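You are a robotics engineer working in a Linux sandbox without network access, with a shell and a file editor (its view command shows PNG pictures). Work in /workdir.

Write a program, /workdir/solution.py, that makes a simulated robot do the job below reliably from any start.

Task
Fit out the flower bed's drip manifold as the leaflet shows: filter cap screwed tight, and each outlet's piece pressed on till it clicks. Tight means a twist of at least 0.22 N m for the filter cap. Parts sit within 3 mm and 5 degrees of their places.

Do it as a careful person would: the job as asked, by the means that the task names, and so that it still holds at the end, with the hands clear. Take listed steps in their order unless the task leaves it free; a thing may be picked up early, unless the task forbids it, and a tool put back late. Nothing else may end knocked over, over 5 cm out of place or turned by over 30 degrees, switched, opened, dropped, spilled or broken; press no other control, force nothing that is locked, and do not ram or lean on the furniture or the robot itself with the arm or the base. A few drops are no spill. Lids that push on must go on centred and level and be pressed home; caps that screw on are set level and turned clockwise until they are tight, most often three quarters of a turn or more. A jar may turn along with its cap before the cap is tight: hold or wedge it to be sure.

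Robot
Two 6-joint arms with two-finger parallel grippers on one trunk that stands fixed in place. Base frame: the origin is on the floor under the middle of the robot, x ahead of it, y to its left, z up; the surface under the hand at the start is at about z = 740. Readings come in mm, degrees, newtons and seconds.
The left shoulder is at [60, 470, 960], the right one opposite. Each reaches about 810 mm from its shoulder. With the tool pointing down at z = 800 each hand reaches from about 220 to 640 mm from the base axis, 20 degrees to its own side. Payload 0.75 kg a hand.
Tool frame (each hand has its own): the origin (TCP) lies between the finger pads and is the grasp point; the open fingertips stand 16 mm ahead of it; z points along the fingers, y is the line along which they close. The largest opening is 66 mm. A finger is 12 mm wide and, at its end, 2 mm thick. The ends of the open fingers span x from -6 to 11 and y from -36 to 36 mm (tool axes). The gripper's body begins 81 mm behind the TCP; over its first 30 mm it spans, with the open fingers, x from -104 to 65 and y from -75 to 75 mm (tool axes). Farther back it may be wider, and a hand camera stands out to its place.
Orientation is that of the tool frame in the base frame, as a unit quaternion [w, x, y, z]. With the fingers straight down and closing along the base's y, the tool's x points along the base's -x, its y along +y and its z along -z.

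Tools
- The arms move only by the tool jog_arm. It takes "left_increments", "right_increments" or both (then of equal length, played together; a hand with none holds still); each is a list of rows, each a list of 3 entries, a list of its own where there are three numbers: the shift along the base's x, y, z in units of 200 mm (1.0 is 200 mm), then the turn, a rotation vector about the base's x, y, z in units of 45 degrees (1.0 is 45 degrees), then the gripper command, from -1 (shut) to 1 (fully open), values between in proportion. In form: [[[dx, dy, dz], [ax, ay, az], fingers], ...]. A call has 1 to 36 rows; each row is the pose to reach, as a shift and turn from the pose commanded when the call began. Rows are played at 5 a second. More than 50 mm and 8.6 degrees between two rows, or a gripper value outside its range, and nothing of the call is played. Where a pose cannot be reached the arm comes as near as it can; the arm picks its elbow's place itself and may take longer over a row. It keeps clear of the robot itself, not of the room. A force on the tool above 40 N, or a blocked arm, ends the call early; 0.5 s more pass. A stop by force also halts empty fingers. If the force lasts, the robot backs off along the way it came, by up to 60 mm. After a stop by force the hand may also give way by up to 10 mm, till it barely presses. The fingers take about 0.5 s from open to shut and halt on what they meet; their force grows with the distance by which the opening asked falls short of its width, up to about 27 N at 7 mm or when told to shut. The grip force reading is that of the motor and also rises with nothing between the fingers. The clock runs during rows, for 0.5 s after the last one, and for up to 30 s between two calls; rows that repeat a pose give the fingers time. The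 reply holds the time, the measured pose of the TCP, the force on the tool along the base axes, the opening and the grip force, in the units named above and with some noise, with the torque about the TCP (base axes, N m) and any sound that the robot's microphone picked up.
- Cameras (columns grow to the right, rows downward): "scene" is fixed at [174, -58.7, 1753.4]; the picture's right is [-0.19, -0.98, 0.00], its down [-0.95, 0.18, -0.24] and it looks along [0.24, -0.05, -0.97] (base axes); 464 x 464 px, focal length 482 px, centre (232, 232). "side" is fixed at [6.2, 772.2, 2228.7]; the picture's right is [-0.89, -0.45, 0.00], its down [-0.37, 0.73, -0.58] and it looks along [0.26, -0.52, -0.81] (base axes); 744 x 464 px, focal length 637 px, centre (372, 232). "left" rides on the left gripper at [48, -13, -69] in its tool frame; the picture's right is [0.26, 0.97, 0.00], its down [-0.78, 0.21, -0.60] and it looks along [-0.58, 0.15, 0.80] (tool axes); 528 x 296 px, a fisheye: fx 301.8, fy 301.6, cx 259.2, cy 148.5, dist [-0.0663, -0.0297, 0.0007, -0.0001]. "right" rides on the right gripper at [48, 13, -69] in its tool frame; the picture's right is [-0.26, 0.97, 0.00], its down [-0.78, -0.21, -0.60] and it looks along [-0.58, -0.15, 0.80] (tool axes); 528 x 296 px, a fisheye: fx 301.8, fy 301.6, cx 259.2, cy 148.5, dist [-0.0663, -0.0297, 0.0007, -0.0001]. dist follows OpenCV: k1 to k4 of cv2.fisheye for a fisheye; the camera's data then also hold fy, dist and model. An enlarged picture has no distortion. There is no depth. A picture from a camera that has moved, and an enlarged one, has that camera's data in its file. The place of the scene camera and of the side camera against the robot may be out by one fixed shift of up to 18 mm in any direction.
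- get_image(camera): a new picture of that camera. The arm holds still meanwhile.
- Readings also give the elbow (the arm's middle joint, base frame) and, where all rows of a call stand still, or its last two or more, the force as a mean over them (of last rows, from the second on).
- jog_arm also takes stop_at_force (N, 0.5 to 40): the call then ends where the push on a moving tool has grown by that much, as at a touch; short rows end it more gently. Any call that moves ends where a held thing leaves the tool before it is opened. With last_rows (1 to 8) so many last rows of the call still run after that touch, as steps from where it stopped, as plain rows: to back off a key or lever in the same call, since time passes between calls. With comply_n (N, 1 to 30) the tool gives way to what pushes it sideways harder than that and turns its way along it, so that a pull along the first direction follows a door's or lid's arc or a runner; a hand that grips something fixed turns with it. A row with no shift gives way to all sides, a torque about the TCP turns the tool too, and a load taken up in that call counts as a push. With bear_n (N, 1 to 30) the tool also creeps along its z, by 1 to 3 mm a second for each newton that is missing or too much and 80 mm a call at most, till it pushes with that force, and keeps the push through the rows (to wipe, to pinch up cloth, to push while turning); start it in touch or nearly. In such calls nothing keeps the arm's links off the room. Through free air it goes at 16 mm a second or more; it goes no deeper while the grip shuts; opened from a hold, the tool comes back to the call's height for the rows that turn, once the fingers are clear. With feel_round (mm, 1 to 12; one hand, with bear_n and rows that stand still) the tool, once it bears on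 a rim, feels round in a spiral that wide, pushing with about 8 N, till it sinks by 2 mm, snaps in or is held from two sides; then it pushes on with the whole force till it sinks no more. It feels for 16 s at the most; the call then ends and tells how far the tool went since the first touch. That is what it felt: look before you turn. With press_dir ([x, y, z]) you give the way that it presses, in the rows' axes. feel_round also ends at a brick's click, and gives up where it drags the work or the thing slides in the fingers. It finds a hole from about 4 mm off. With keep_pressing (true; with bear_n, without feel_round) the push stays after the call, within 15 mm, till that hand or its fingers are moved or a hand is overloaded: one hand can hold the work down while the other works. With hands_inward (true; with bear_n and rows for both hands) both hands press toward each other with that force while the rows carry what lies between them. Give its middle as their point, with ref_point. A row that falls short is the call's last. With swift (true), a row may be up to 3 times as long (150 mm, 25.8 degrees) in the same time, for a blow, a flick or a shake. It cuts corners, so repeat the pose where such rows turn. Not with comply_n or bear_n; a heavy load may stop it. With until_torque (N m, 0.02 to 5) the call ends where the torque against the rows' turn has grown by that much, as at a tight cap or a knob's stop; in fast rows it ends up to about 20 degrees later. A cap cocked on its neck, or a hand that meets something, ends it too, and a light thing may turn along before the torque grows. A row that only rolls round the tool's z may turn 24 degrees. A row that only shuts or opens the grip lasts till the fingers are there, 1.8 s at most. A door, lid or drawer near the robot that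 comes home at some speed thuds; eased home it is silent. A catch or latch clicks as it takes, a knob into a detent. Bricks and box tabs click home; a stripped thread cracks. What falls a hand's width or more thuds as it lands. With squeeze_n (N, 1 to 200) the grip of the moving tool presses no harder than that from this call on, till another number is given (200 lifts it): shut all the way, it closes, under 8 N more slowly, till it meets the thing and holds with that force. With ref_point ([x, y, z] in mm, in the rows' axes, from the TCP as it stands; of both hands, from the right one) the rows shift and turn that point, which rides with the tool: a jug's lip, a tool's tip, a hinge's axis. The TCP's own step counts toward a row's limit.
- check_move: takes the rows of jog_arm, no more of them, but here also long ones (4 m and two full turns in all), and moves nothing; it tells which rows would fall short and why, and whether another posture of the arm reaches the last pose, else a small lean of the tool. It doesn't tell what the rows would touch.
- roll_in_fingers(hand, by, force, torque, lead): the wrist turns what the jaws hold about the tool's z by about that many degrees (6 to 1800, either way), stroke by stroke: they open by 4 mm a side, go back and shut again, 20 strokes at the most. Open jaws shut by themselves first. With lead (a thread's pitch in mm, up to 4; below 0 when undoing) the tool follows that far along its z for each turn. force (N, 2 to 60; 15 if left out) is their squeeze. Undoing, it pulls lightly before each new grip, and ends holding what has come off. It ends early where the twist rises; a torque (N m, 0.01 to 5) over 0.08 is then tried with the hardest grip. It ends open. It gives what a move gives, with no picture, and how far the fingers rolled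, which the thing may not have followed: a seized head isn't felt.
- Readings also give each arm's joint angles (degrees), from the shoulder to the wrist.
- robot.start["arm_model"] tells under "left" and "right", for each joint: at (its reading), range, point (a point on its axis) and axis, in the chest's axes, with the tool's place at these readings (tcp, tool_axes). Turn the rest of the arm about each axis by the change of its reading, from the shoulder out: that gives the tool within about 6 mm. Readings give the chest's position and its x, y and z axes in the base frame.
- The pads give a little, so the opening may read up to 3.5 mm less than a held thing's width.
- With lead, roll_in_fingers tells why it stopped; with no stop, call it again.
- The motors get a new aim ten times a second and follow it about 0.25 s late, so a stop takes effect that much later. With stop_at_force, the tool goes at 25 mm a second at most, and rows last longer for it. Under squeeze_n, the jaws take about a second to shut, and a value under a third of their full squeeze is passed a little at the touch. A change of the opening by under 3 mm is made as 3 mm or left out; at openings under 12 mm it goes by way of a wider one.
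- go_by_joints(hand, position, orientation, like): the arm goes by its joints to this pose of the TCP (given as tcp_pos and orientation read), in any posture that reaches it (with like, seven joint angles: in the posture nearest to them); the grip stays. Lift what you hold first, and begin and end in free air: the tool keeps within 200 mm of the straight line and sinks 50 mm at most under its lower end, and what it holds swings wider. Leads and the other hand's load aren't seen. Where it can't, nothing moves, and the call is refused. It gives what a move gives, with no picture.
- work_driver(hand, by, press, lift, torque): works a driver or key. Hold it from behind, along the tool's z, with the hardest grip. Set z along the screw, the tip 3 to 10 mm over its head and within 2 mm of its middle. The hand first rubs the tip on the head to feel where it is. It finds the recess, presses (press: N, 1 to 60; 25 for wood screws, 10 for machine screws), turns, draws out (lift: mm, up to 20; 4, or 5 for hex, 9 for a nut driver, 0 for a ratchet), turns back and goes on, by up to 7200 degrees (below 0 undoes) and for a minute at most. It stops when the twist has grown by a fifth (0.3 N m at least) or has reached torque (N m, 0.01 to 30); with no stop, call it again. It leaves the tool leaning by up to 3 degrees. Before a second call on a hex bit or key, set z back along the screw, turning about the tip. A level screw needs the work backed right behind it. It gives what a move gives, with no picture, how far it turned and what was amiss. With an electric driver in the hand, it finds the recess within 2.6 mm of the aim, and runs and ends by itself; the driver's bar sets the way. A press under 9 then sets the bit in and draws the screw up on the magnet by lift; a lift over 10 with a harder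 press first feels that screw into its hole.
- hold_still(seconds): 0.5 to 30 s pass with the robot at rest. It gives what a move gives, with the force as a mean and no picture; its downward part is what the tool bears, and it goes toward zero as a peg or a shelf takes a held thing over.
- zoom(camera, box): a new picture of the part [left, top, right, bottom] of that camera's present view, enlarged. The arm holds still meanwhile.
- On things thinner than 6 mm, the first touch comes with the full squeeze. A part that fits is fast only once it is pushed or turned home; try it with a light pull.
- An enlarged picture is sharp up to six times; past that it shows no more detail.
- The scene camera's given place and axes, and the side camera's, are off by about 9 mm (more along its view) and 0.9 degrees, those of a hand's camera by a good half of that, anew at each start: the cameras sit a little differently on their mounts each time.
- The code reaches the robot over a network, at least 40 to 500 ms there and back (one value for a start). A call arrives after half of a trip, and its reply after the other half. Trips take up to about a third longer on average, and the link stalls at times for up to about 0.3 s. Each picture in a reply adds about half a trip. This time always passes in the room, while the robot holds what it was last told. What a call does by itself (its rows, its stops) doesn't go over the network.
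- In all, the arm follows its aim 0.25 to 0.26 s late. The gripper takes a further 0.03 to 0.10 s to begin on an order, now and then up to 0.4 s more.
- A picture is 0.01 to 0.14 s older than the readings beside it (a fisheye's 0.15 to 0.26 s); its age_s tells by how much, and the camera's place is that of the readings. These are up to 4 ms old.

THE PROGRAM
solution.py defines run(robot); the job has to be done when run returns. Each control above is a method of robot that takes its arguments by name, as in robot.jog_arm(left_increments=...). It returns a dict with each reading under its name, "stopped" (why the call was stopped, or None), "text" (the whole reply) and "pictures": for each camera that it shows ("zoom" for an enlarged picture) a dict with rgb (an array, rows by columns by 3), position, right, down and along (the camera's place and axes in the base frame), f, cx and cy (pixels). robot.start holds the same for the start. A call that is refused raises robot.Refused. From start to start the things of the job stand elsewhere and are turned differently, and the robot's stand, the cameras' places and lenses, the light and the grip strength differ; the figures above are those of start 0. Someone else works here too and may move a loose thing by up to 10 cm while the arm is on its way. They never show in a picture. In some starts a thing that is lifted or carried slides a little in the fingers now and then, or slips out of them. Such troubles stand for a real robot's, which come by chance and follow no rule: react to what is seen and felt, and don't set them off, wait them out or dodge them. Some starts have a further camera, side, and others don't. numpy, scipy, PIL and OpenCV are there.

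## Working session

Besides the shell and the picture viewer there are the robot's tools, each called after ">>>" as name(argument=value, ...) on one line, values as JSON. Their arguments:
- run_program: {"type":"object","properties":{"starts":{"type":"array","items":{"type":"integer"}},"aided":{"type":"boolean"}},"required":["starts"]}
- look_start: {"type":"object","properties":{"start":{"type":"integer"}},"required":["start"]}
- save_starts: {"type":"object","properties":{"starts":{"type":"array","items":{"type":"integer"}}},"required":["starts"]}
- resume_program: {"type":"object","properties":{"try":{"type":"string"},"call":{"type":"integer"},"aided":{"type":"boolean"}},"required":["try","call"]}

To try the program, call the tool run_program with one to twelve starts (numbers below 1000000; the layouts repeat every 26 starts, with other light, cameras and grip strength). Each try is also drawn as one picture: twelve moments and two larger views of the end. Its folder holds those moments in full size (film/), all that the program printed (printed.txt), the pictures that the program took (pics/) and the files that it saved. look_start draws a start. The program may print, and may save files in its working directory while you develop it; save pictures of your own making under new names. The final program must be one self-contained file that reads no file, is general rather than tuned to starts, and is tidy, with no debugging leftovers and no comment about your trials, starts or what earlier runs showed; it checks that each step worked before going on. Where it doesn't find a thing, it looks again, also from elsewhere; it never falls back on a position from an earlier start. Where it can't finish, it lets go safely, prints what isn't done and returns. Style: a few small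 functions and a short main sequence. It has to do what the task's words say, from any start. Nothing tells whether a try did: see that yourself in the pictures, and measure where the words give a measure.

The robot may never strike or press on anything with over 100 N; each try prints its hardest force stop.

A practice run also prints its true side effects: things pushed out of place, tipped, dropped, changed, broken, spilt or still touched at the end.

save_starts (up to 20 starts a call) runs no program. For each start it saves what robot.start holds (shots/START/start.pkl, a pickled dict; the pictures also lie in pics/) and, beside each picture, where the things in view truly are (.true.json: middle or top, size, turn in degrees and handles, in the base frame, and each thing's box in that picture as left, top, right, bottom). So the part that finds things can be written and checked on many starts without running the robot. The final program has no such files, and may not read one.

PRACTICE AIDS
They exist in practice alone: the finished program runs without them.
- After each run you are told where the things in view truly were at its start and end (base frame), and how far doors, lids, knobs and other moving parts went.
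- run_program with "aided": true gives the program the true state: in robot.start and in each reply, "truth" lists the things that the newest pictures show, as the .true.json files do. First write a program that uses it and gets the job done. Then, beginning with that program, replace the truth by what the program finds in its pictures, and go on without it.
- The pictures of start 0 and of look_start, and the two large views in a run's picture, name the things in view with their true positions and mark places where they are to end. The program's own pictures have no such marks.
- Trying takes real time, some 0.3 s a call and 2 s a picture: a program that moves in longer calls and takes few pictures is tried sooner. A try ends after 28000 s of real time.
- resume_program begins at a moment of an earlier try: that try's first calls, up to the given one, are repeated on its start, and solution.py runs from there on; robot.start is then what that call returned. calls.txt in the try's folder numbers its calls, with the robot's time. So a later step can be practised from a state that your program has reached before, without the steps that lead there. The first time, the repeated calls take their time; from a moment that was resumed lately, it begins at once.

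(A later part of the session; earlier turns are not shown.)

View /workdir/v/m0.png

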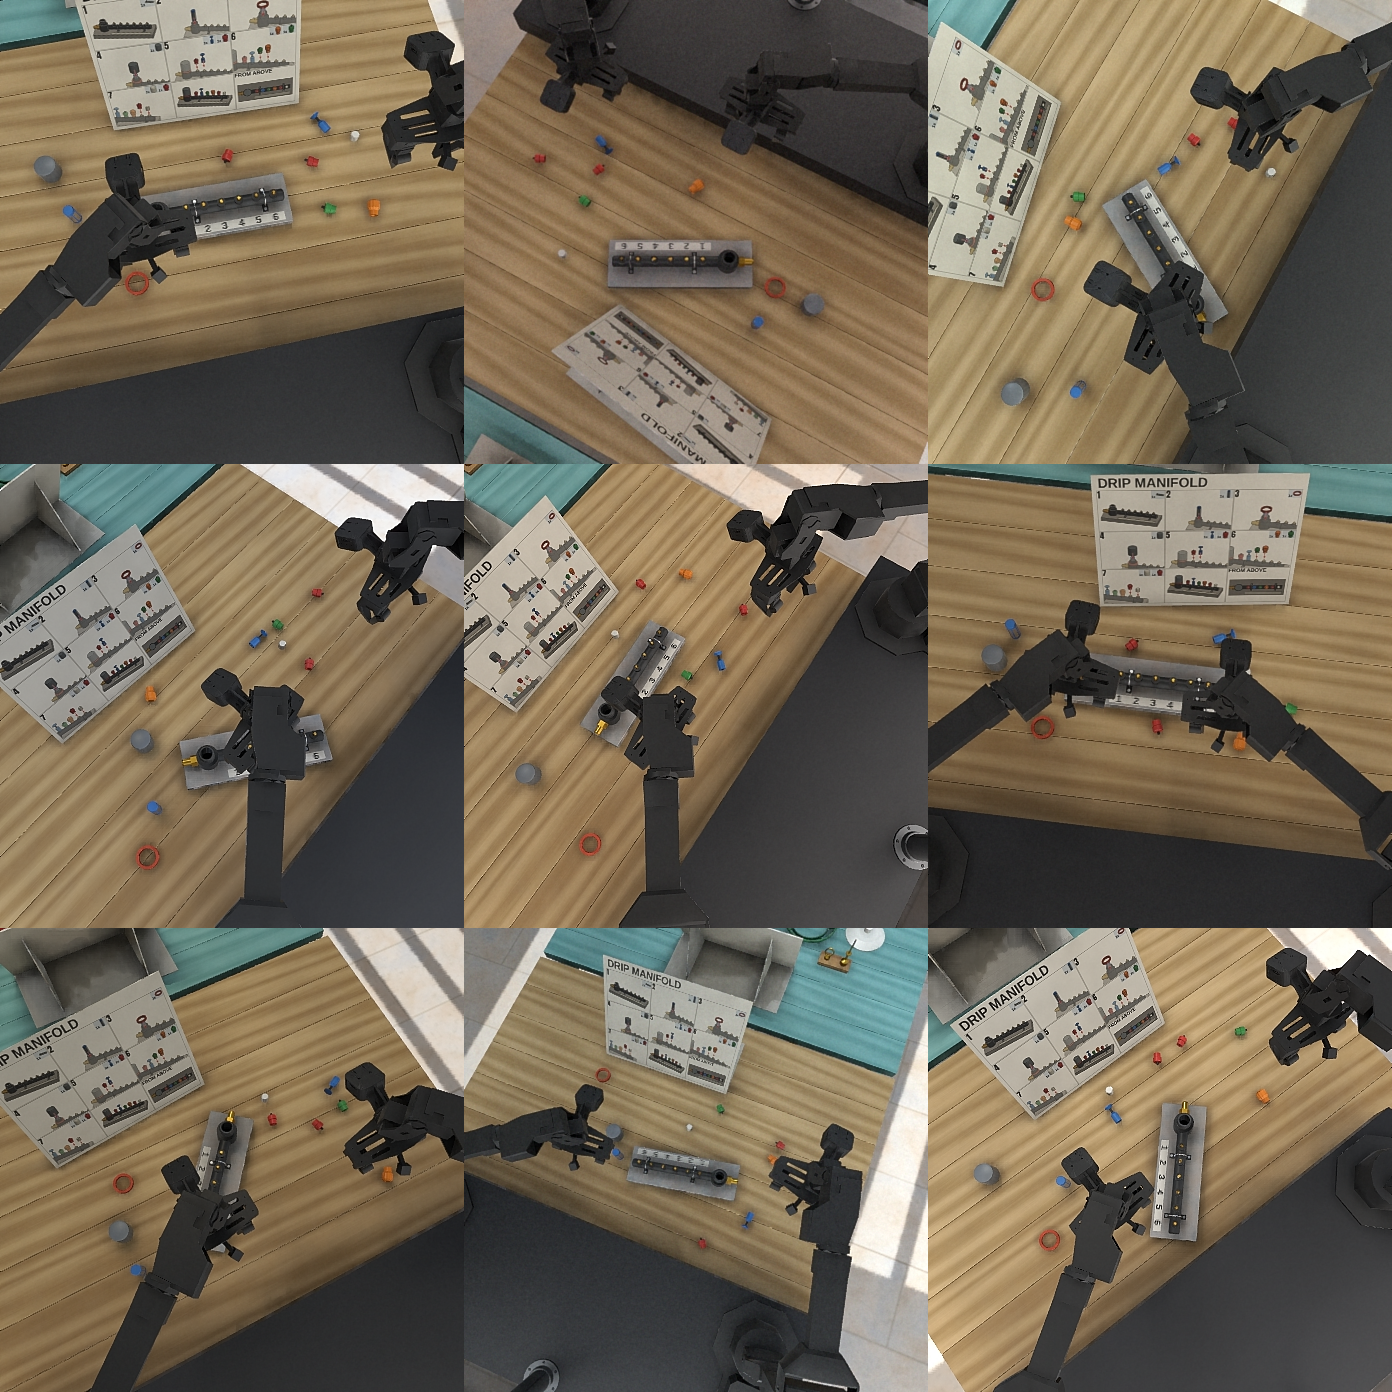

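View /workdir/v/m1.png

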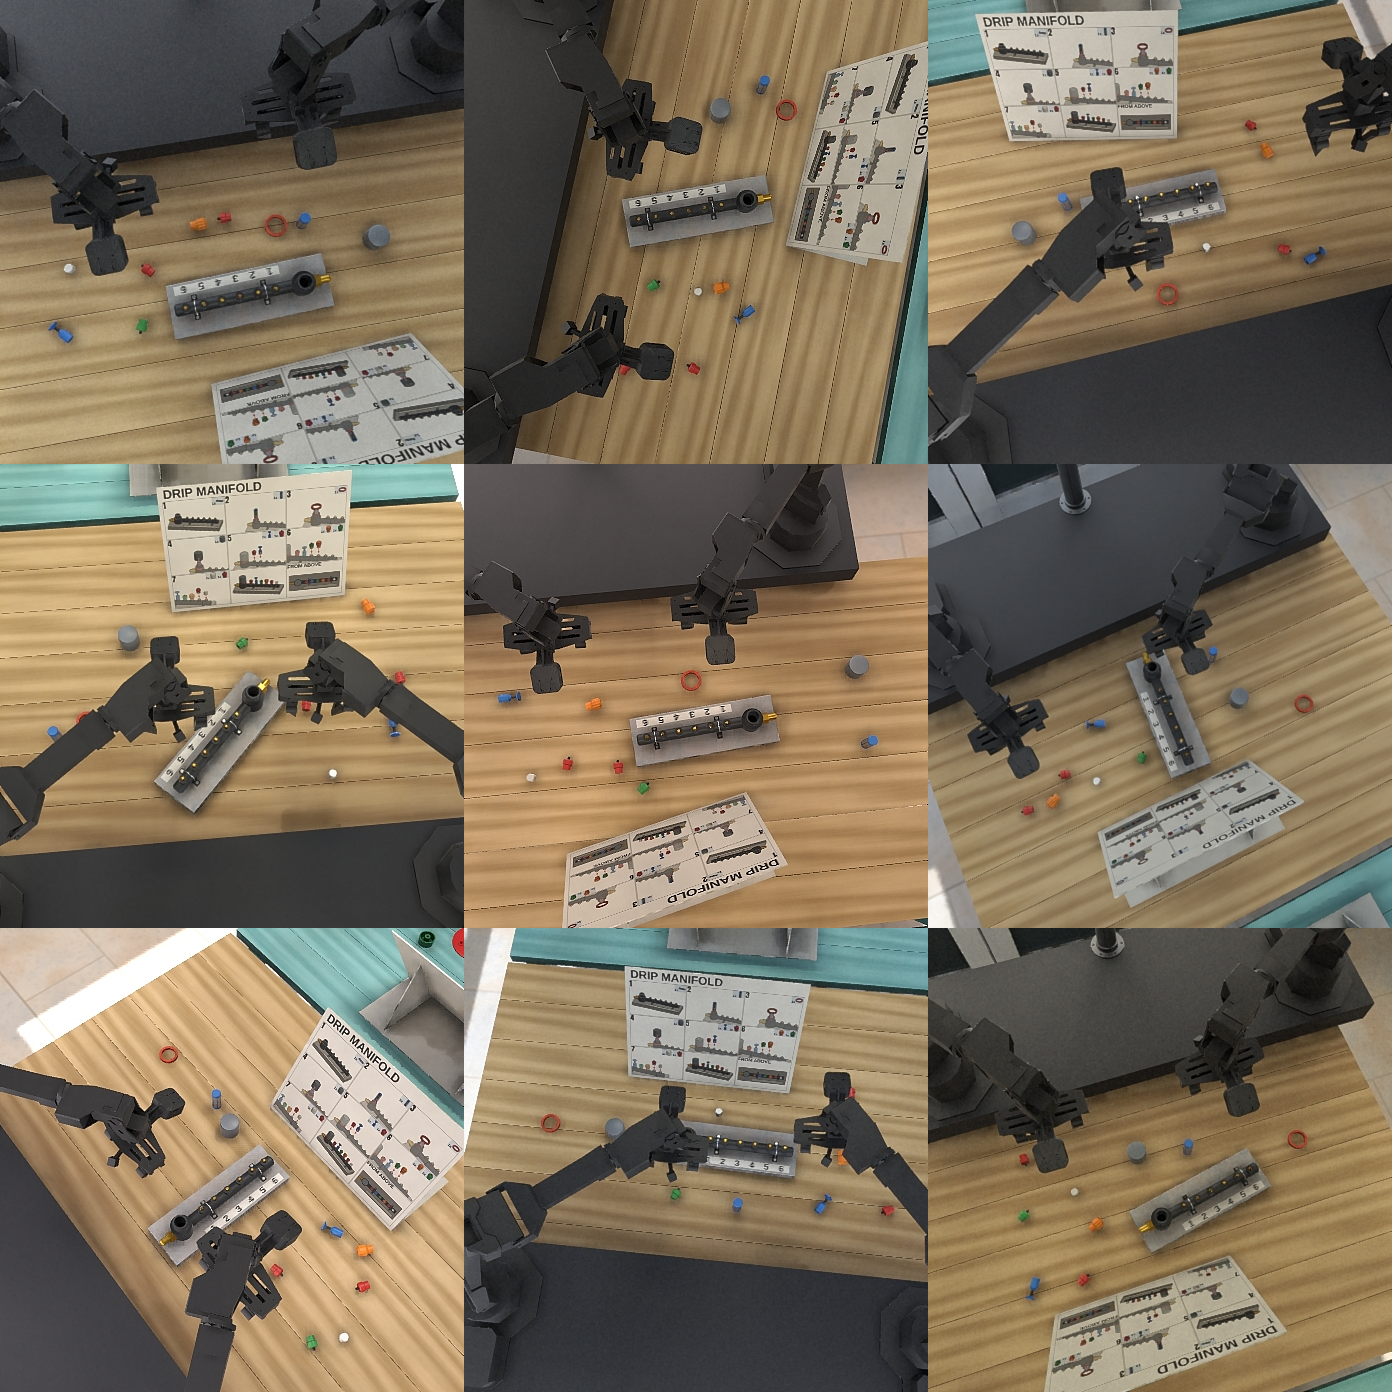

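View /workdir/v/m2.png

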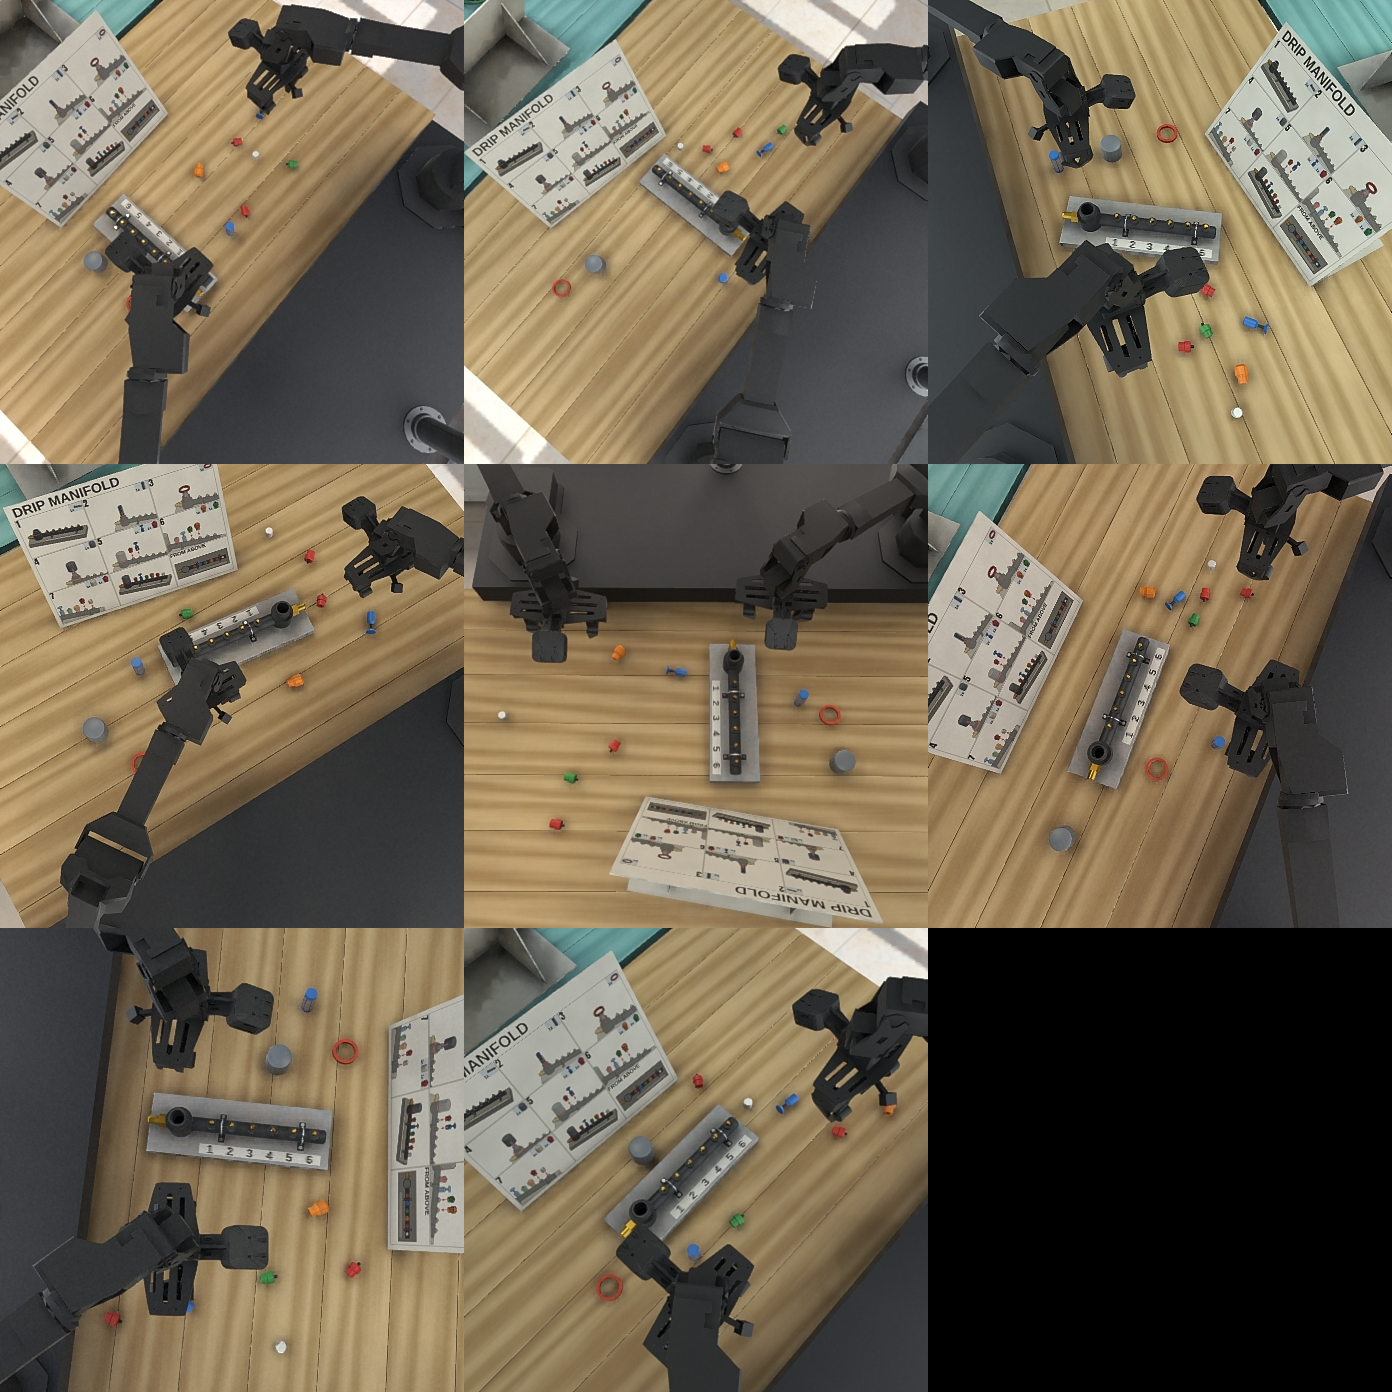

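```bash
cd /workdir; python3 -c "
import json,pickle,glob
for s in range(26):
    st=pickle.load(open(f'shots/{s}/start.pkl','rb'))
    th={}
    for f in sorted(glob.glob(f'shots/{s}/pics/*.true.json')):
        for t in json.load(open(f))['things']:
            th[(t['name'],tuple(t['centre']))]=t
    sc=len(json.load(open(f'shots/{s}/pics/000_scene.true.json'))['things'])
    print(s,list(st['pictures']),st['pictures']['scene']['position'],st['pictures']['scene']['f'],st['left_tcp_pos'],st['right_tcp_pos'],st['chest position'],sc,len(th))
    print('   ',' | '.join('%s %d,%d,%d y%d t%d'%(t['name'].split()[-1][:5],*t['centre'],t['yaw'],t['tilt']) for t in sorted(th.values(),key=lambda t:t['name'])))
sz=set()
for f in glob.glob('shots/*/pics/*.true.json'):
    for t in json.load(open(f))['things']: sz.add((t['name'],tuple(t['size'])))
print(sorted(sz))
"
```

```text
0 ['scene', 'right', 'left', 'side'] [ 174.   -58.7 1753.4] 482.1 [353.6, 26.4, 1008.5] [401.2, -383.1, 1089.7] [0.0, 0.0, 959.8] 10 10
    bubbl 414,-424,752 y164 t90 | manif 477,-85,781 y-91 t0 | dripp 590,-142,751 y-32 t90 | dripp 432,-330,751 y-115 t90 | dripp 544,-320,751 y-118 t90 | cap 634,241,762 y153 t0 | scree 520,199,771 y-153 t0 | ring 356,95,744 y-132 t0 | spray 629,-363,750 y129 t87 | stopp 584,-429,749 y-140 t0
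1 ['scene', 'right', 'left', 'side'] [ 769.2  201.7 2076. ] 589.2 [278.0, 82.9, 1070.1] [345.2, -236.1, 1048.1] [-0.0, 0.0, 959.9] 10 10
    bubbl 334,-13,752 y-22 t90 | manif 519,42,781 y-62 t0 | dripp 449,-383,751 y114 t90 | dripp 490,-233,751 y79 t90 | dripp 403,-241,751 y-20 t90 | cap 464,350,762 y119 t0 | scree 560,257,771 y-57 t0 | ring 464,260,744 y-85 t0 | spray 344,-264,750 y168 t87 | stopp 625,-211,749 y79 t0
2 ['scene', 'right', 'left', 'side'] [ 357.   223.4 1763.1] 479.9 [332.1, 255.0, 1027.4] [347.2, -68.7, 992.3] [-0.0, -0.1, 960.0] 10 10
    bubbl 594,200,752 y3 t90 | manif 387,172,781 y-30 t0 | dripp 453,-83,751 y-14 t90 | dripp 614,146,751 y-152 t90 | dripp 394,-157,751 y-3 t90 | cap 521,557,762 y-21 t0 | scree 411,487,771 y99 t0 | ring 580,354,744 y50 t0 | spray 476,-7,750 y-16 t87 | stopp 278,-100,749 y-126 t0
3 ['scene', 'right', 'left', 'side'] [ 255.2  248.1 1770.9] 450.0 [345.5, 78.2, 1005.9] [345.0, -237.1, 1062.4] [0.1, 0.1, 960.0] 10 10
    bubbl 660,101,752 y-40 t90 | manif 382,46,781 y-128 t0 | dripp 526,-383,751 y29 t90 | dripp 550,-243,751 y-177 t90 | dripp 422,-209,751 y119 t90 | cap 591,197,762 y8 t0 | scree 464,285,771 y110 t0 | ring 410,368,744 y158 t0 | spray 561,-180,750 y9 t87 | stopp 504,-206,749 y39 t0
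4 ['scene', 'right', 'left', 'side'] [ 203.9  231.  1760.4] 417.1 [330.4, 127.4, 984.4] [302.1, -186.2, 1091.4] [-0.0, -0.0, 959.9] 10 10
    bubbl 596,-313,752 y12 t90 | manif 523,21,781 y-85 t0 | dripp 405,-312,751 y133 t90 | dripp 419,-69,751 y4 t90 | dripp 682,-217,751 y169 t90 | cap 587,351,762 y-43 t0 | scree 371,85,771 y63 t0 | ring 372,394,744 y119 t0 | spray 373,-150,750 y61 t87 | stopp 645,-56,749 y-150 t0
5 ['scene', 'right', 'left', 'side'] [  75.9   23.7 2044.3] 637.4 [370.4, 194.2, 1029.5] [349.1, -59.0, 994.3] [-0.1, -0.1, 960.0] 10 10
    bubbl 392,-118,752 y-8 t90 | manif 491,93,781 y-90 t0 | dripp 581,131,751 y134 t90 | dripp 476,-216,751 y-104 t90 | dripp 401,56,751 y18 t90 | cap 510,419,762 y-100 t0 | scree 576,389,771 y135 t0 | ring 375,295,744 y129 t0 | spray 622,-64,750 y39 t87 | stopp 545,-119,749 y128 t0
6 ['scene', 'right', 'left', 'side'] [ 270.5   90.1 1722.2] 418.2 [346.1, 72.3, 1001.3] [348.8, -230.8, 1034.3] [0.2, -0.0, 960.1] 10 10
    bubbl 323,-355,752 y-36 t90 | manif 498,13,781 y141 t0 | dripp 507,-272,751 y17 t90 | dripp 527,-353,751 y176 t90 | dripp 574,-178,751 y163 t90 | cap 484,264,762 y52 t0 | scree 387,260,771 y118 t0 | ring 593,218,744 y-44 t0 | spray 586,-360,750 y-139 t87 | stopp 634,-189,749 y-164 t0
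7 ['scene', 'right', 'left', 'side'] [ 269.2 -229.1 1784.6] 338.8 [346.4, 73.0, 1000.9] [417.3, -387.0, 1080.9] [-0.0, -0.1, 959.9] 10 10
    bubbl 555,-366,752 y69 t90 | manif 415,-125,781 y101 t0 | dripp 244,-253,751 y-138 t90 | dripp 648,-158,751 y44 t90 | dripp 608,-368,751 y-105 t90 | cap 453,121,762 y90 t0 | scree 393,80,771 y-120 t0 | ring 622,244,744 y81 t0 | spray 355,-356,750 y-83 t87 | stopp 557,-87,749 y-111 t0
8 ['scene', 'right', 'left', 'side'] [ 265.    -9.9 1788.4] 418.5 [352.4, 31.3, 962.1] [378.5, -395.1, 1076.6] [0.1, -0.0, 960.1] 10 10
    bubbl 381,-423,752 y173 t90 | manif 363,-140,781 y137 t0 | dripp 625,-356,751 y116 t90 | dripp 552,-494,751 y64 t90 | dripp 623,-274,751 y-35 t90 | cap 637,233,762 y167 t0 | scree 506,97,771 y-24 t0 | ring 420,206,744 y173 t0 | spray 575,-99,750 y100 t87 | stopp 630,-127,749 y127 t0
9 ['scene', 'right', 'left', 'side'] [ 551.2  -68.8 1757.5] 476.9 [279.4, 78.5, 1064.9] [356.6, -218.5, 989.2] [-0.1, -0.1, 959.9] 10 10
    bubbl 334,-97,752 y-86 t90 | manif 501,-17,781 y-88 t0 | dripp 329,-41,751 y89 t90 | dripp 525,-244,751 y157 t90 | dripp 411,-218,751 y42 t90 | cap 426,266,762 y-166 t0 | scree 368,120,771 y25 t0 | ring 362,66,744 y-1 t0 | spray 509,-407,750 y-33 t87 | stopp 381,-377,749 y-129 t0
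10 ['scene', 'right', 'left', 'side'] [ 453.4  -50.4 1811.3] 460.6 [332.8, 121.4, 1009.6] [358.1, -216.1, 998.1] [0.1, -0.1, 960.0] 10 10
    bubbl 548,-110,752 y27 t90 | manif 462,49,781 y-158 t0 | dripp 520,-299,751 y-18 t90 | dripp 398,-134,751 y-135 t90 | dripp 373,-326,751 y-110 t90 | cap 465,284,762 y-176 t0 | scree 548,359,771 y-28 t0 | ring 616,324,744 y10 t0 | spray 612,-159,750 y-30 t87 | stopp 498,-129,749 y138 t0
11 ['scene', 'right', 'left', 'side'] [ 101.    43.6 1755. ] 459.0 [280.1, 74.7, 1052.4] [401.6, -303.4, 1076.5] [0.3, -0.0, 960.1] 10 10
    bubbl 566,-304,752 y14 t90 | manif 490,0,781 y-90 t0 | dripp 641,-289,751 y36 t90 | dripp 380,105,751 y-103 t90 | dripp 315,-270,751 y57 t90 | cap 489,304,762 y137 t0 | scree 539,198,771 y-7 t0 | ring 278,15,744 y-111 t0 | spray 285,-331,750 y32 t87 | stopp 361,-97,749 y131 t0
12 ['scene', 'right', 'left', 'side'] [-3.8600e+01 -9.0000e-01  2.0808e+03] 637.4 [349.8, 59.1, 1014.0] [368.6, -197.7, 993.6] [0.1, -0.1, 960.0] 10 10
    bubbl 709,-401,752 y20 t90 | manif 404,-27,781 y137 t0 | dripp 473,-222,751 y169 t90 | dripp 639,-94,751 y126 t90 | dripp 516,-444,751 y6 t90 | cap 667,170,762 y82 t0 | scree 437,331,771 y-157 t0 | ring 473,270,744 y-73 t0 | spray 406,-408,750 y-80 t87 | stopp 307,-257,749 y-167 t0
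13 ['scene', 'right', 'left', 'side'] [ 718.3  150.9 2126.3] 601.9 [344.6, 237.5, 1038.6] [350.2, -51.5, 1014.5] [0.0, 0.1, 959.9] 10 10
    bubbl 416,-36,752 y-78 t90 | manif 502,212,781 y-86 t0 | dripp 545,-104,751 y-17 t90 | dripp 617,64,751 y-50 t90 | dripp 564,10,751 y1 t90 | cap 390,583,762 y42 t0 | scree 569,580,771 y157 t0 | ring 380,194,744 y-167 t0 | spray 379,-229,750 y-167 t87 | stopp 569,-188,749 y106 t0
14 ['scene', 'right', 'left', 'side'] [ 763.8 -227.3 2092.8] 531.7 [352.7, 28.6, 962.1] [412.5, -363.9, 1018.2] [0.1, -0.1, 960.2] 11 11
    bubbl 517,-384,752 y112 t90 | manif 435,-28,781 y-5 t0 | dripp 509,-452,751 y80 t90 | dripp 513,-139,751 y-38 t90 | dripp 467,-335,751 y71 t90 | cap 485,156,762 y-37 t0 | scree 349,148,771 y-123 t0 | leafl 730,-107,873 y-90 t0 | ring 570,309,744 y-55 t0 | spray 381,-209,750 y-7 t87 | stopp 518,-267,749 y-78 t0
15 ['scene', 'right', 'left', 'side'] [ 165.2 -436.9 2071.5] 620.2 [347.8, 67.0, 987.3] [320.3, -269.3, 1082.4] [-0.1, 0.0, 960.0] 10 10
    bubbl 644,-325,752 y-27 t90 | manif 466,-37,781 y0 t0 | dripp 465,-239,751 y96 t90 | dripp 421,-400,751 y66 t90 | dripp 584,-380,751 y-20 t90 | cap 606,102,762 y101 t0 | scree 623,175,771 y-120 t0 | ring 619,371,744 y131 t0 | spray 623,-245,750 y-143 t87 | stopp 480,-433,749 y159 t0
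16 ['scene', 'right', 'left', 'side'] [ 1.340e+01 -1.500e+00  2.133e+03] 578.8 [339.0, 102.8, 1015.6] [397.6, -207.0, 1015.3] [0.0, -0.1, 960.1] 11 11
    bubbl 471,-296,752 y14 t90 | manif 469,-17,781 y-92 t0 | dripp 650,-314,751 y-175 t90 | dripp 341,104,751 y155 t90 | dripp 348,-407,751 y-63 t90 | cap 487,273,762 y-177 t0 | scree 321,-46,771 y176 t0 | leafl 734,52,873 y-91 t0 | ring 493,445,744 y66 t0 | spray 349,-253,750 y68 t87 | stopp 563,19,749 y58 t0
17 ['scene', 'right', 'left', 'side'] [ 667.3 -144.8 1778.8] 426.3 [346.6, 74.3, 1018.9] [343.5, -238.8, 1010.9] [0.1, -0.1, 959.9] 11 11
    bubbl 492,-236,752 y-65 t90 | manif 510,20,781 y101 t0 | dripp 284,-362,751 y-175 t90 | dripp 417,-393,751 y-56 t90 | dripp 603,-294,751 y-58 t90 | cap 354,-92,762 y34 t0 | scree 381,31,771 y125 t0 | leafl 753,-167,873 y-90 t0 | ring 437,307,744 y169 t0 | spray 587,-410,750 y70 t87 | stopp 400,-263,749 y-71 t0
18 ['scene', 'right', 'left', 'side'] [ 239.6   95.1 1698.4] 381.4 [331.8, 125.3, 1026.6] [461.4, -307.3, 988.3] [-0.2, -0.0, 959.8] 10 10
    bubbl 556,-141,752 y-57 t90 | manif 495,94,781 y-1 t0 | dripp 389,-134,751 y-34 t90 | dripp 382,-316,751 y-140 t90 | dripp 535,-269,751 y-125 t90 | cap 585,208,762 y179 t0 | scree 386,-71,771 y120 t0 | ring 444,217,744 y-138 t0 | spray 545,-390,750 y-146 t87 | stopp 471,-274,749 y21 t0
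19 ['scene', 'right', 'left', 'side'] [ 314.5  204.3 1760.7] 379.6 [285.2, 55.3, 1057.5] [348.6, -231.8, 1038.2] [-0.0, 0.0, 960.0] 10 10
    bubbl 495,-144,752 y66 t90 | manif 487,-14,781 y-1 t0 | dripp 563,-162,751 y28 t90 | dripp 431,-341,751 y-97 t90 | dripp 527,-253,751 y-90 t90 | cap 594,288,762 y104 t0 | scree 305,107,771 y111 t0 | ring 628,394,744 y-64 t0 | spray 434,-265,750 y178 t87 | stopp 629,-120,749 y69 t0
20 ['scene', 'right', 'left', 'side'] [ 317.3 -461.3 1668.2] 471.8 [353.4, 21.1, 961.4] [316.6, -328.3, 1051.7] [-0.1, 0.1, 959.9] 10 10
    bubbl 507,-430,752 y-103 t90 | manif 434,-87,781 y-28 t0 | dripp 511,-257,751 y-50 t90 | dripp 477,-330,751 y-83 t90 | dripp 429,-347,751 y159 t90 | cap 436,121,762 y6 t0 | scree 311,124,771 y-32 t0 | ring 573,125,744 y-158 t0 | spray 572,-355,750 y61 t87 | stopp 471,-488,749 y-169 t0
21 ['scene', 'right', 'left', 'side'] [ 104.   150.5 2072.2] 637.4 [351.4, 36.7, 961.8] [384.6, -357.4, 986.4] [0.0, -0.0, 960.1] 11 11
    bubbl 348,-180,752 y75 t90 | manif 498,-123,781 y83 t0 | dripp 476,-335,751 y137 t90 | dripp 609,-59,751 y-108 t90 | dripp 577,-370,751 y-50 t90 | cap 479,238,762 y170 t0 | scree 550,93,771 y90 t0 | leafl 778,-31,873 y-102 t0 | ring 368,190,744 y105 t0 | spray 374,-399,750 y-114 t87 | stopp 681,-326,749 y-111 t0
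22 ['scene', 'right', 'left', 'side'] [ 756.7  -88.8 1773.8] 458.5 [348.7, 59.1, 1013.3] [386.1, -305.5, 1018.1] [0.1, -0.1, 960.0] 10 10
    bubbl 308,-265,752 y-30 t90 | manif 451,9,781 y0 t0 | dripp 538,-262,751 y147 t90 | dripp 609,-350,751 y-104 t90 | dripp 707,-371,751 y-101 t90 | cap 574,247,762 y-112 t0 | scree 428,164,771 y-124 t0 | ring 459,235,744 y52 t0 | spray 354,-124,750 y3 t87 | stopp 466,-521,749 y-25 t0
23 ['scene', 'right', 'left', 'side'] [ 370.4  196.5 1730.8] 463.7 [279.3, 79.1, 1054.8] [367.5, -200.4, 1020.7] [-0.0, -0.1, 960.0] 10 10
    bubbl 568,-175,752 y20 t90 | manif 516,90,781 y-87 t0 | dripp 446,-219,751 y-75 t90 | dripp 446,-152,751 y-92 t90 | dripp 360,-262,751 y8 t90 | cap 511,382,762 y-69 t0 | scree 296,81,771 y142 t0 | ring 392,180,744 y11 t0 | spray 502,-183,750 y169 t87 | stopp 461,-294,749 y5 t0
24 ['scene', 'right', 'left', 'side'] [ 437.4 -195.8 1744.7] 547.5 [344.4, 83.9, 1017.3] [359.0, -214.2, 1014.5] [0.1, -0.1, 960.2] 10 10
    bubbl 580,-124,752 y-150 t90 | manif 428,5,781 y-1 t0 | dripp 651,-224,751 y-130 t90 | dripp 502,-253,751 y-164 t90 | dripp 237,-348,751 y165 t90 | cap 488,144,762 y92 t0 | scree 535,261,771 y-135 t0 | ring 613,178,744 y-64 t0 | spray 351,-305,750 y-111 t87 | stopp 532,-369,749 y-149 t0
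25 ['scene', 'right', 'left', 'side'] [ 313.2  134.7 1714.3] 499.7 [336.0, 111.6, 1008.2] [384.2, -242.3, 1047.8] [-0.1, -0.1, 960.1] 10 10
    bubbl 342,-460,752 y118 t90 | manif 542,-54,781 y-89 t0 | dripp 672,-233,751 y144 t90 | dripp 408,-68,751 y81 t90 | dripp 379,-346,751 y23 t90 | cap 641,-37,762 y-87 t0 | scree 423,38,771 y73 t0 | ring 494,190,744 y67 t0 | spray 499,-323,750 y-173 t87 | stopp 559,-266,749 y-144 t0
[('bubbler', (25.0, 25.0, 34.0)), ('drip manifold', (330.0, 110.0, 82.0)), ('dripper', (22.0, 22.0, 30.0)), ('filter cap', (47.0, 47.0, 45.0)), ('filter screen', (22.0, 22.0, 62.0)), ('manifold leaflet', (420.0, 193.0, 265.0)), ('sealing ring', (48.0, 48.0, 8.0)), ('sprayer', (22.0, 22.0, 47.0)), ('stopper', (18.0, 18.0, 18.0))]
```

```bash
cd /workdir; cat > solution.py <<'E'
import numpy as np
def run(robot):
    for t in robot.start['truth'] if isinstance(robot.start['truth'],list) else [robot.start['truth']]:
        print(t)
    r=robot.zoom(camera='scene',box=[160,0,385,150])
    print(r.keys(), {k:(v if k!='rgb' else v.shape) for k,v in r['pictures']['zoom'].items()})
    print(r['text'])
    for b in ([165,20,245,100],[235,20,315,100],[300,20,380,100],[165,70,245,150],[230,70,310,150],[295,70,375,150]):
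        r=robot.zoom(camera='scene',box=b)
        print(r.get('time'))
E
```

```text
(no output)
```

>>> run_program(starts=[5], aided=true)

```text
start 5: the program ran to its end; ended at 5 s after 7 calls; force stops 0; side effects: none; picture: runs/003_start5/film.png
truly, at the start (base frame, mm): drip manifold middle [491.0, 93.0, 781.0], turned -90.0 degrees; filter screen middle [576.0, 389.0, 771.0], turned 135.0 degrees; sealing ring middle [375.0, 295.0, 744.0], turned 129.0 degrees; filter cap middle [510.0, 419.0, 762.0], turned -100.0 degrees; dripper middle [581.0, 131.0, 751.0], turned 134.0 degrees; sprayer middle [622.0, -64.0, 750.0], turned 39.0 degrees; dripper middle [476.0, -216.0, 751.0], turned -104.0 degrees; bubbler middle [392.0, -118.0, 752.0], turned -8.0 degrees; dripper middle [401.0, 56.0, 751.0], turned 18.0 degrees; stopper middle [545.0, -119.0, 749.0], turned 128.0 degrees
truly, at the end (base frame, mm): drip manifold middle [491.0, 93.0, 781.0], turned -90.0 degrees; filter screen middle [576.0, 389.0, 771.0], turned 135.0 degrees; sealing ring middle [375.0, 295.0, 744.0], turned 129.0 degrees; filter cap middle [510.0, 419.0, 762.0], turned -100.0 degrees; dripper middle [581.0, 131.0, 751.0], turned 134.0 degrees; sprayer middle [622.0, -64.0, 750.0], turned 39.0 degrees; dripper middle [476.0, -216.0, 751.0], turned -104.0 degrees; bubbler middle [392.0, -118.0, 752.0], turned -8.0 degrees; dripper middle [401.0, 56.0, 751.0], turned 18.0 degrees; stopper middle [545.0, -119.0, 749.0], turned 128.0 degrees
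{'name': 'drip manifold', 'centre': [491.0, 93.0, 781.0], 'size': [330.0, 110.0, 82.0], 'yaw': -90.0, 'tilt': 0, 'foot_top_z': [740.0, 822.0]}
{'name': 'filter screen', 'centre': [576.0, 389.0, 771.0], 'size': [22.0, 22.0, 62.0], 'yaw': 135.0, 'tilt': 0, 'foot_top_z': [740.0, 802.0]}
{'name': 'sealing ring', 'centre': [375.0, 295.0, 744.0], 'size': [48.0, 48.0, 8.0], 'yaw': 129.0, 'tilt': 0, 'foot_top_z': [740.0, 748.0]}
{'name': 'filter cap', 'centre': [510.0, 419.0, 762.0], 'size': [47.0, 47.0, 45.0], 'yaw': -100.0, 'tilt': 0, 'foot_top_z': [740.0, 785.0]}
{'name': 'dripper', 'centre': [581.0, 131.0, 751.0], 'size': [22.0, 22.0, 30.0], 'yaw': 134.0, 'tilt': 90, 'foot_top_z': [740.0, 762.0]}
{'name': 'sprayer', 'centre': [622.0, -64.0, 750.0], 'size': [22.0, 22.0, 47.0], 'yaw': 39.0, 'tilt': 87, 'foot_top_z': [736.0, 764.0]}
{'name': 'dripper', 'centre': [476.0, -216.0, 751.0], 'size': [22.0, 22.0, 30.0], 'yaw': -104.0, 'tilt': 90, 'foot_top_z': [740.0, 762.0]}
{'name': 'bubbler', 'centre': [392.0, -118.0, 752.0], 'size': [25.0, 25.0, 34.0], 'yaw': -8.0, 'tilt': 90, 'foot_top_z': [740.0, 765.0]}
{'name': 'dripper', 'centre': [401.0, 56.0, 751.0], 'size': [22.0, 22.0, 30.0], 'yaw': 18.0, 'tilt': 90, 'foot_top_z': [740.0, 762.0]}
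{'name': 'stopper', 'centre': [545.0, -119.0, 749.0], 'size': [18.0, 18.0, 18.0], 'yaw': 128.0, 'tilt': 0, 'foot_top_z': [740.0, 758.0]}
dict_keys(['stopped', 'text', '2.06 times; it has an f, cx and cy of its own', 'truth', 'pictures']) {'position': array([  75.9,   23.7, 2044.3]), 'right': array([ 0.1201, -0.9928,  0.    ]), 'down': array([-0.95  , -0.1149, -0.2905]), 'along': array([ 0.2884,  0.0349, -0.9569]), 'f': 1314.5, 'cx': 148.5, 'cy': 478.4, 'age_s': 0.032, 'rgb': (464, 464, 3)}
2.06 times; it has an f, cx and cy of its own
None
None
None
None
None
None
```

```bash
cd /workdir; ls runs runs/003_start5 runs/003_start5/*; cat runs/003_start5/calls.txt; cat > mont.py <<'E'
import sys
from PIL import Image, ImageDraw
def mont(files,out,cols=3,scale=1.0):
    ims=[Image.open(f).convert('RGB') if isinstance(f,str) else Image.fromarray(f) for f in files]
    ims=[i.resize((int(i.width*scale),int(i.height*scale)),Image.LANCZOS) for i in ims]
    w=max(i.width for i in ims);h=max(i.height for i in ims)
    rows=(len(ims)+cols-1)//cols
    m=Image.new('RGB',(w*cols,h*rows))
    d=ImageDraw.Draw(m)
    for k,i in enumerate(ims):
        m.paste(i,(w*(k%cols),h*(k//cols)))
        if isinstance(files[k],str): d.text((w*(k%cols)+2,h*(k//cols)+2),files[k].split('/')[-1][:-4],fill=(255,255,0))
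    m.save(out)
if __name__=='__main__':
    mont(sys.argv[4:],sys.argv[1],int(sys.argv[2]),float(sys.argv[3]))
E
python3 mont.py v/a.png 3 1 $(ls runs/003_start5/pics/*zoom*.png | tail -6)
```

```text
runs/003_start5/calls.txt
runs/003_start5/film.png
runs/003_start5/printed.txt
runs/003_start5/solution.py

runs:
003_start5

runs/003_start5:
calls.txt
film
film.png
pics
printed.txt
solution.py

runs/003_start5/film:
00_0s.png
01_0s.png
02_0s.png
03_0s.png
04_0s.png
05_0s.png
06_5s.png
07_5s.png
08_5s.png
09_5s.png
10_5s.png
11_5s.png

runs/003_start5/pics:
000_left.json
000_left.png
000_right.json
000_right.png
000_scene.json
000_scene.png
000_side.json
000_side.png
001_zoom.json
001_zoom.png
002_zoom.json
002_zoom.png
003_zoom.json
003_zoom.png
004_zoom.json
004_zoom.png
005_zoom.json
005_zoom.png
006_zoom.json
006_zoom.png
007_zoom.json
007_zoom.png
1 0.3 s zoom
2 1.1 s zoom
3 1.7 s zoom
4 2.5 s zoom
5 3.1 s zoom
6 3.8 s zoom
7 4.7 s zoom
```

View /workdir/v/a.png

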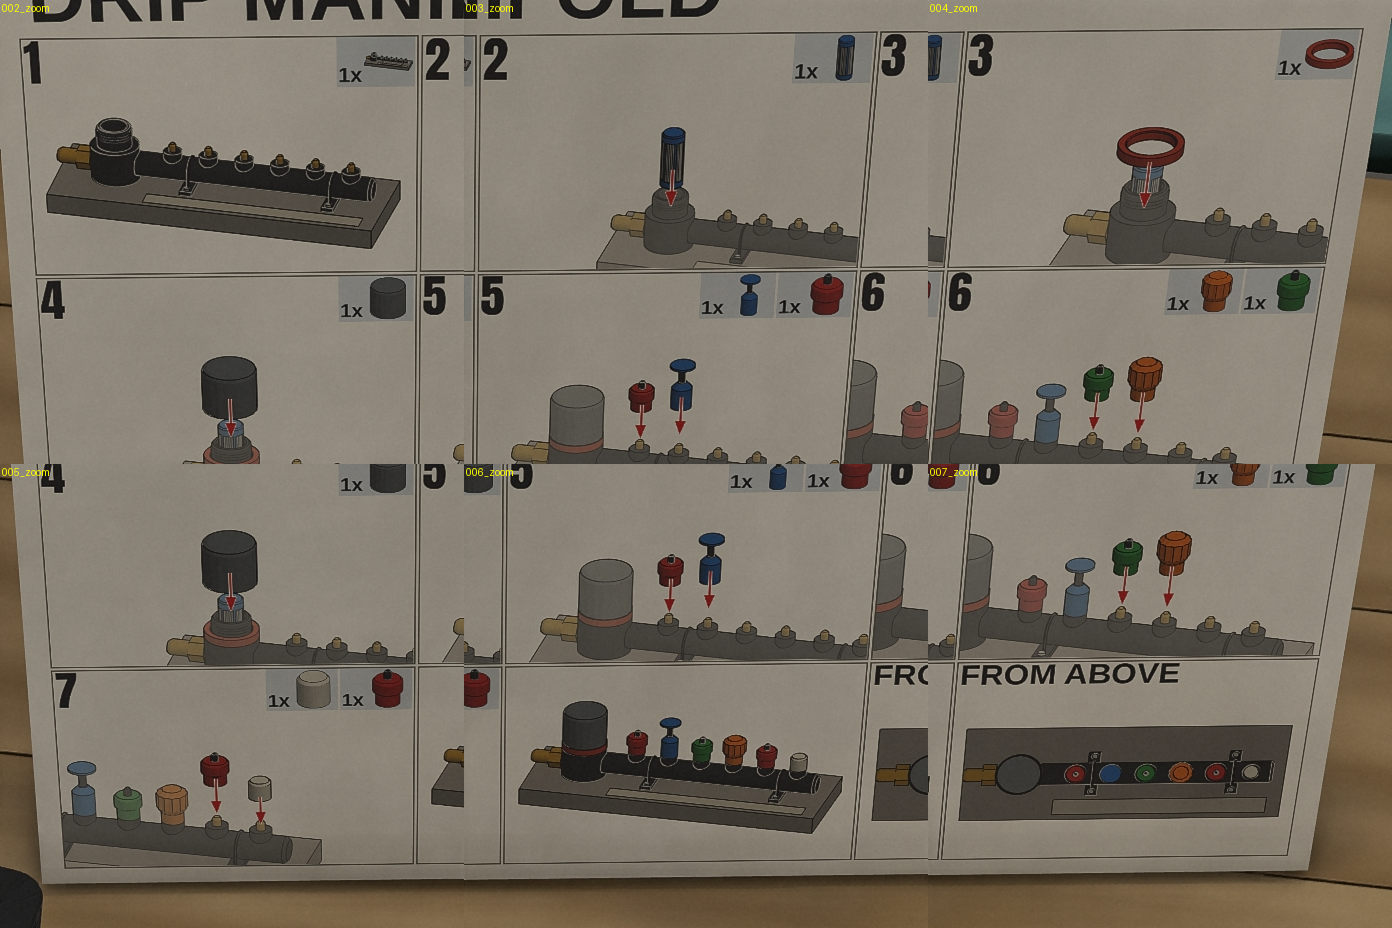

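```bash
cd /workdir; mkdir -p dev
cat > dev/base0.py <<'E'
import numpy as np, time, pickle
from scipy.spatial.transform import Rotation as Rot
LOG=open('log.txt','w')
def log(*a):
    print(*a,file=LOG,flush=True)
np.set_printoptions(precision=2,suppress=True,linewidth=200)
def rot(axis,deg): return Rot.from_rotvec(np.asarray(axis,float)*np.radians(deg)).as_matrix()
X,Y,Z=np.eye(3)
def pose(R,p):
    T=np.eye(4);T[:3,:3]=R;T[:3,3]=p;return T
def read(r,h):
    w,x,y,z=r[h+'_orientation'];return pose(Rot.from_quat([x,y,z,w]).as_matrix(),r[h+'_tcp_pos'])
DOWN=np.diag([-1.,1,-1])
class Arm:
    def __init__(s,robot,h):
        s.robot=robot;s.h=h;s.r=robot.start;s.cmd=read(s.r,h);s.g=1
    def move(s,T,step=40,hold=2,**kw):
        d=T[:3,3]-s.cmd[:3,3];w=np.degrees(Rot.from_matrix(T[:3,:3]@s.cmd[:3,:3].T).as_rotvec())
        n=int(max(np.linalg.norm(d)/step,np.linalg.norm(w)/8))+1
        rows=[[list(d*min(1,i/n)/200),list(w*min(1,i/n)/45),s.g] for i in range(1,n+1+hold)]
        t=time.time()
        s.r=s.robot.jog_arm(**{s.h+'_increments':rows},**kw);s.cmd=T
        M=read(s.r,s.h)
        log(s.h,'t=%.1f real %.1f'%(s.r['time'],time.time()-t),'cmd',T[:3,3],'err',M[:3,3]-T[:3,3],np.degrees(Rot.from_matrix(M[:3,:3]@T[:3,:3].T).as_rotvec()),'F',s.r[s.h+'_wrist_force'],s.r[s.h+'_joint angles'],s.r['stopped'])
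        return s.r
E
cat dev/base0.py > solution.py; cat >> solution.py <<'E'
def run(robot):
    L=Arm(robot,'left');R=Arm(robot,'right')
    def look(A,p,az,tilt,dist,zooms=(100,)):
        Rm=rot(Z,az)@rot(Y,-tilt)@DOWN
        c=np.array([48,13 if A.h=='right' else -13,-69.])
        u=Rm@c/np.linalg.norm(c)
        r=A.move(pose(Rm,np.array(p)+u*(dist-np.linalg.norm(c))))
        t=time.time()
        g=robot.get_image(camera=A.h)
        for z in zooms:
            k=robot.zoom(camera=A.h,box=[264-z,148-z*296//528,264+z,148+z*296//528])
        log('pics',time.time()-t,k['text'],{a:(b if a!='rgb' else b.shape) for a,b in k['pictures']['zoom'].items()})
        return r,g
    r,g=look(R,[392,-118,752],45,-20,160)
    log(r['text'],list(r),list(r['pictures']),type(r['pictures']));log(g['text'],list(g))
    look(R,[476,-216,751],30,-20,160)
    look(R,[545,-119,749],30,20,200)
    look(R,[622,-64,750],40,30,250)
    look(R,[491,-20,785],0,40,170,(130,60))
    look(R,[491,-20,785],50,0,170,(130,))
    R.move(pose(DOWN,[300,-450,1000]))
    look(L,[375,295,744],-30,0,180,(120,))
    look(L,[510,419,762],-10,20,220)
    look(L,[576,389,771],-30,20,220,(120,))
    L.move(pose(DOWN,[400,250,900]))
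    look(L,[491,208,805],0,40,200,(160,80))
    look(L,[491,208,815],-30,-25,170,(130,))
    L.move(pose(DOWN,[300,450,1000]))
    robot.get_image(camera='scene')
    robot.zoom(camera='scene',box=[140,135,310,305])
    for k in range(6):
        T=L.cmd.copy();T[0,3]+=1;L.move(T)
    for k in range(8):
        T=L.cmd.copy();T[1,3]+=1;L.move(T)
    for k in range(8):
        T=L.cmd.copy();T[1,3]-=1;L.move(T)
    for k in range(8):
        T=L.cmd.copy();T[2,3]-=1;L.move(T)
    for k in range(8):
        T=L.cmd.copy();T[2,3]+=1;L.move(T)
E
```

```text
(no output)
```

>>> run_program(starts=[5], aided=true)

```text
start 5: the program ran to its end; ended at 117 s after 78 calls; force stops 0; side effects: none; picture: runs/004_start5/film.png
truly, at the start (base frame, mm): drip manifold middle [491.0, 93.0, 781.0], turned -90.0 degrees; filter screen middle [576.0, 389.0, 771.0], turned 135.0 degrees; sealing ring middle [375.0, 295.0, 744.0], turned 129.0 degrees; filter cap middle [510.0, 419.0, 762.0], turned -100.0 degrees; dripper middle [581.0, 131.0, 751.0], turned 134.0 degrees; sprayer middle [622.0, -64.0, 750.0], turned 39.0 degrees; dripper middle [476.0, -216.0, 751.0], turned -104.0 degrees; bubbler middle [392.0, -118.0, 752.0], turned -8.0 degrees; dripper middle [401.0, 56.0, 751.0], turned 18.0 degrees; stopper middle [545.0, -119.0, 749.0], turned 128.0 degrees
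truly, at the end (base frame, mm): drip manifold middle [491.0, 93.0, 781.0], turned -90.0 degrees; filter screen middle [576.0, 389.0, 771.0], turned 135.0 degrees; sealing ring middle [375.0, 295.0, 744.0], turned 129.0 degrees; filter cap middle [510.0, 419.0, 762.0], turned -100.0 degrees; dripper middle [581.0, 131.0, 751.0], turned 134.0 degrees; sprayer middle [622.0, -64.0, 750.0], turned 39.0 degrees; dripper middle [476.0, -216.0, 751.0], turned -104.0 degrees; bubbler middle [392.0, -118.0, 752.0], turned -8.0 degrees; dripper middle [401.0, 56.0, 751.0], turned 18.0 degrees; stopper middle [545.0, -119.0, 749.0], turned 128.0 degrees
```

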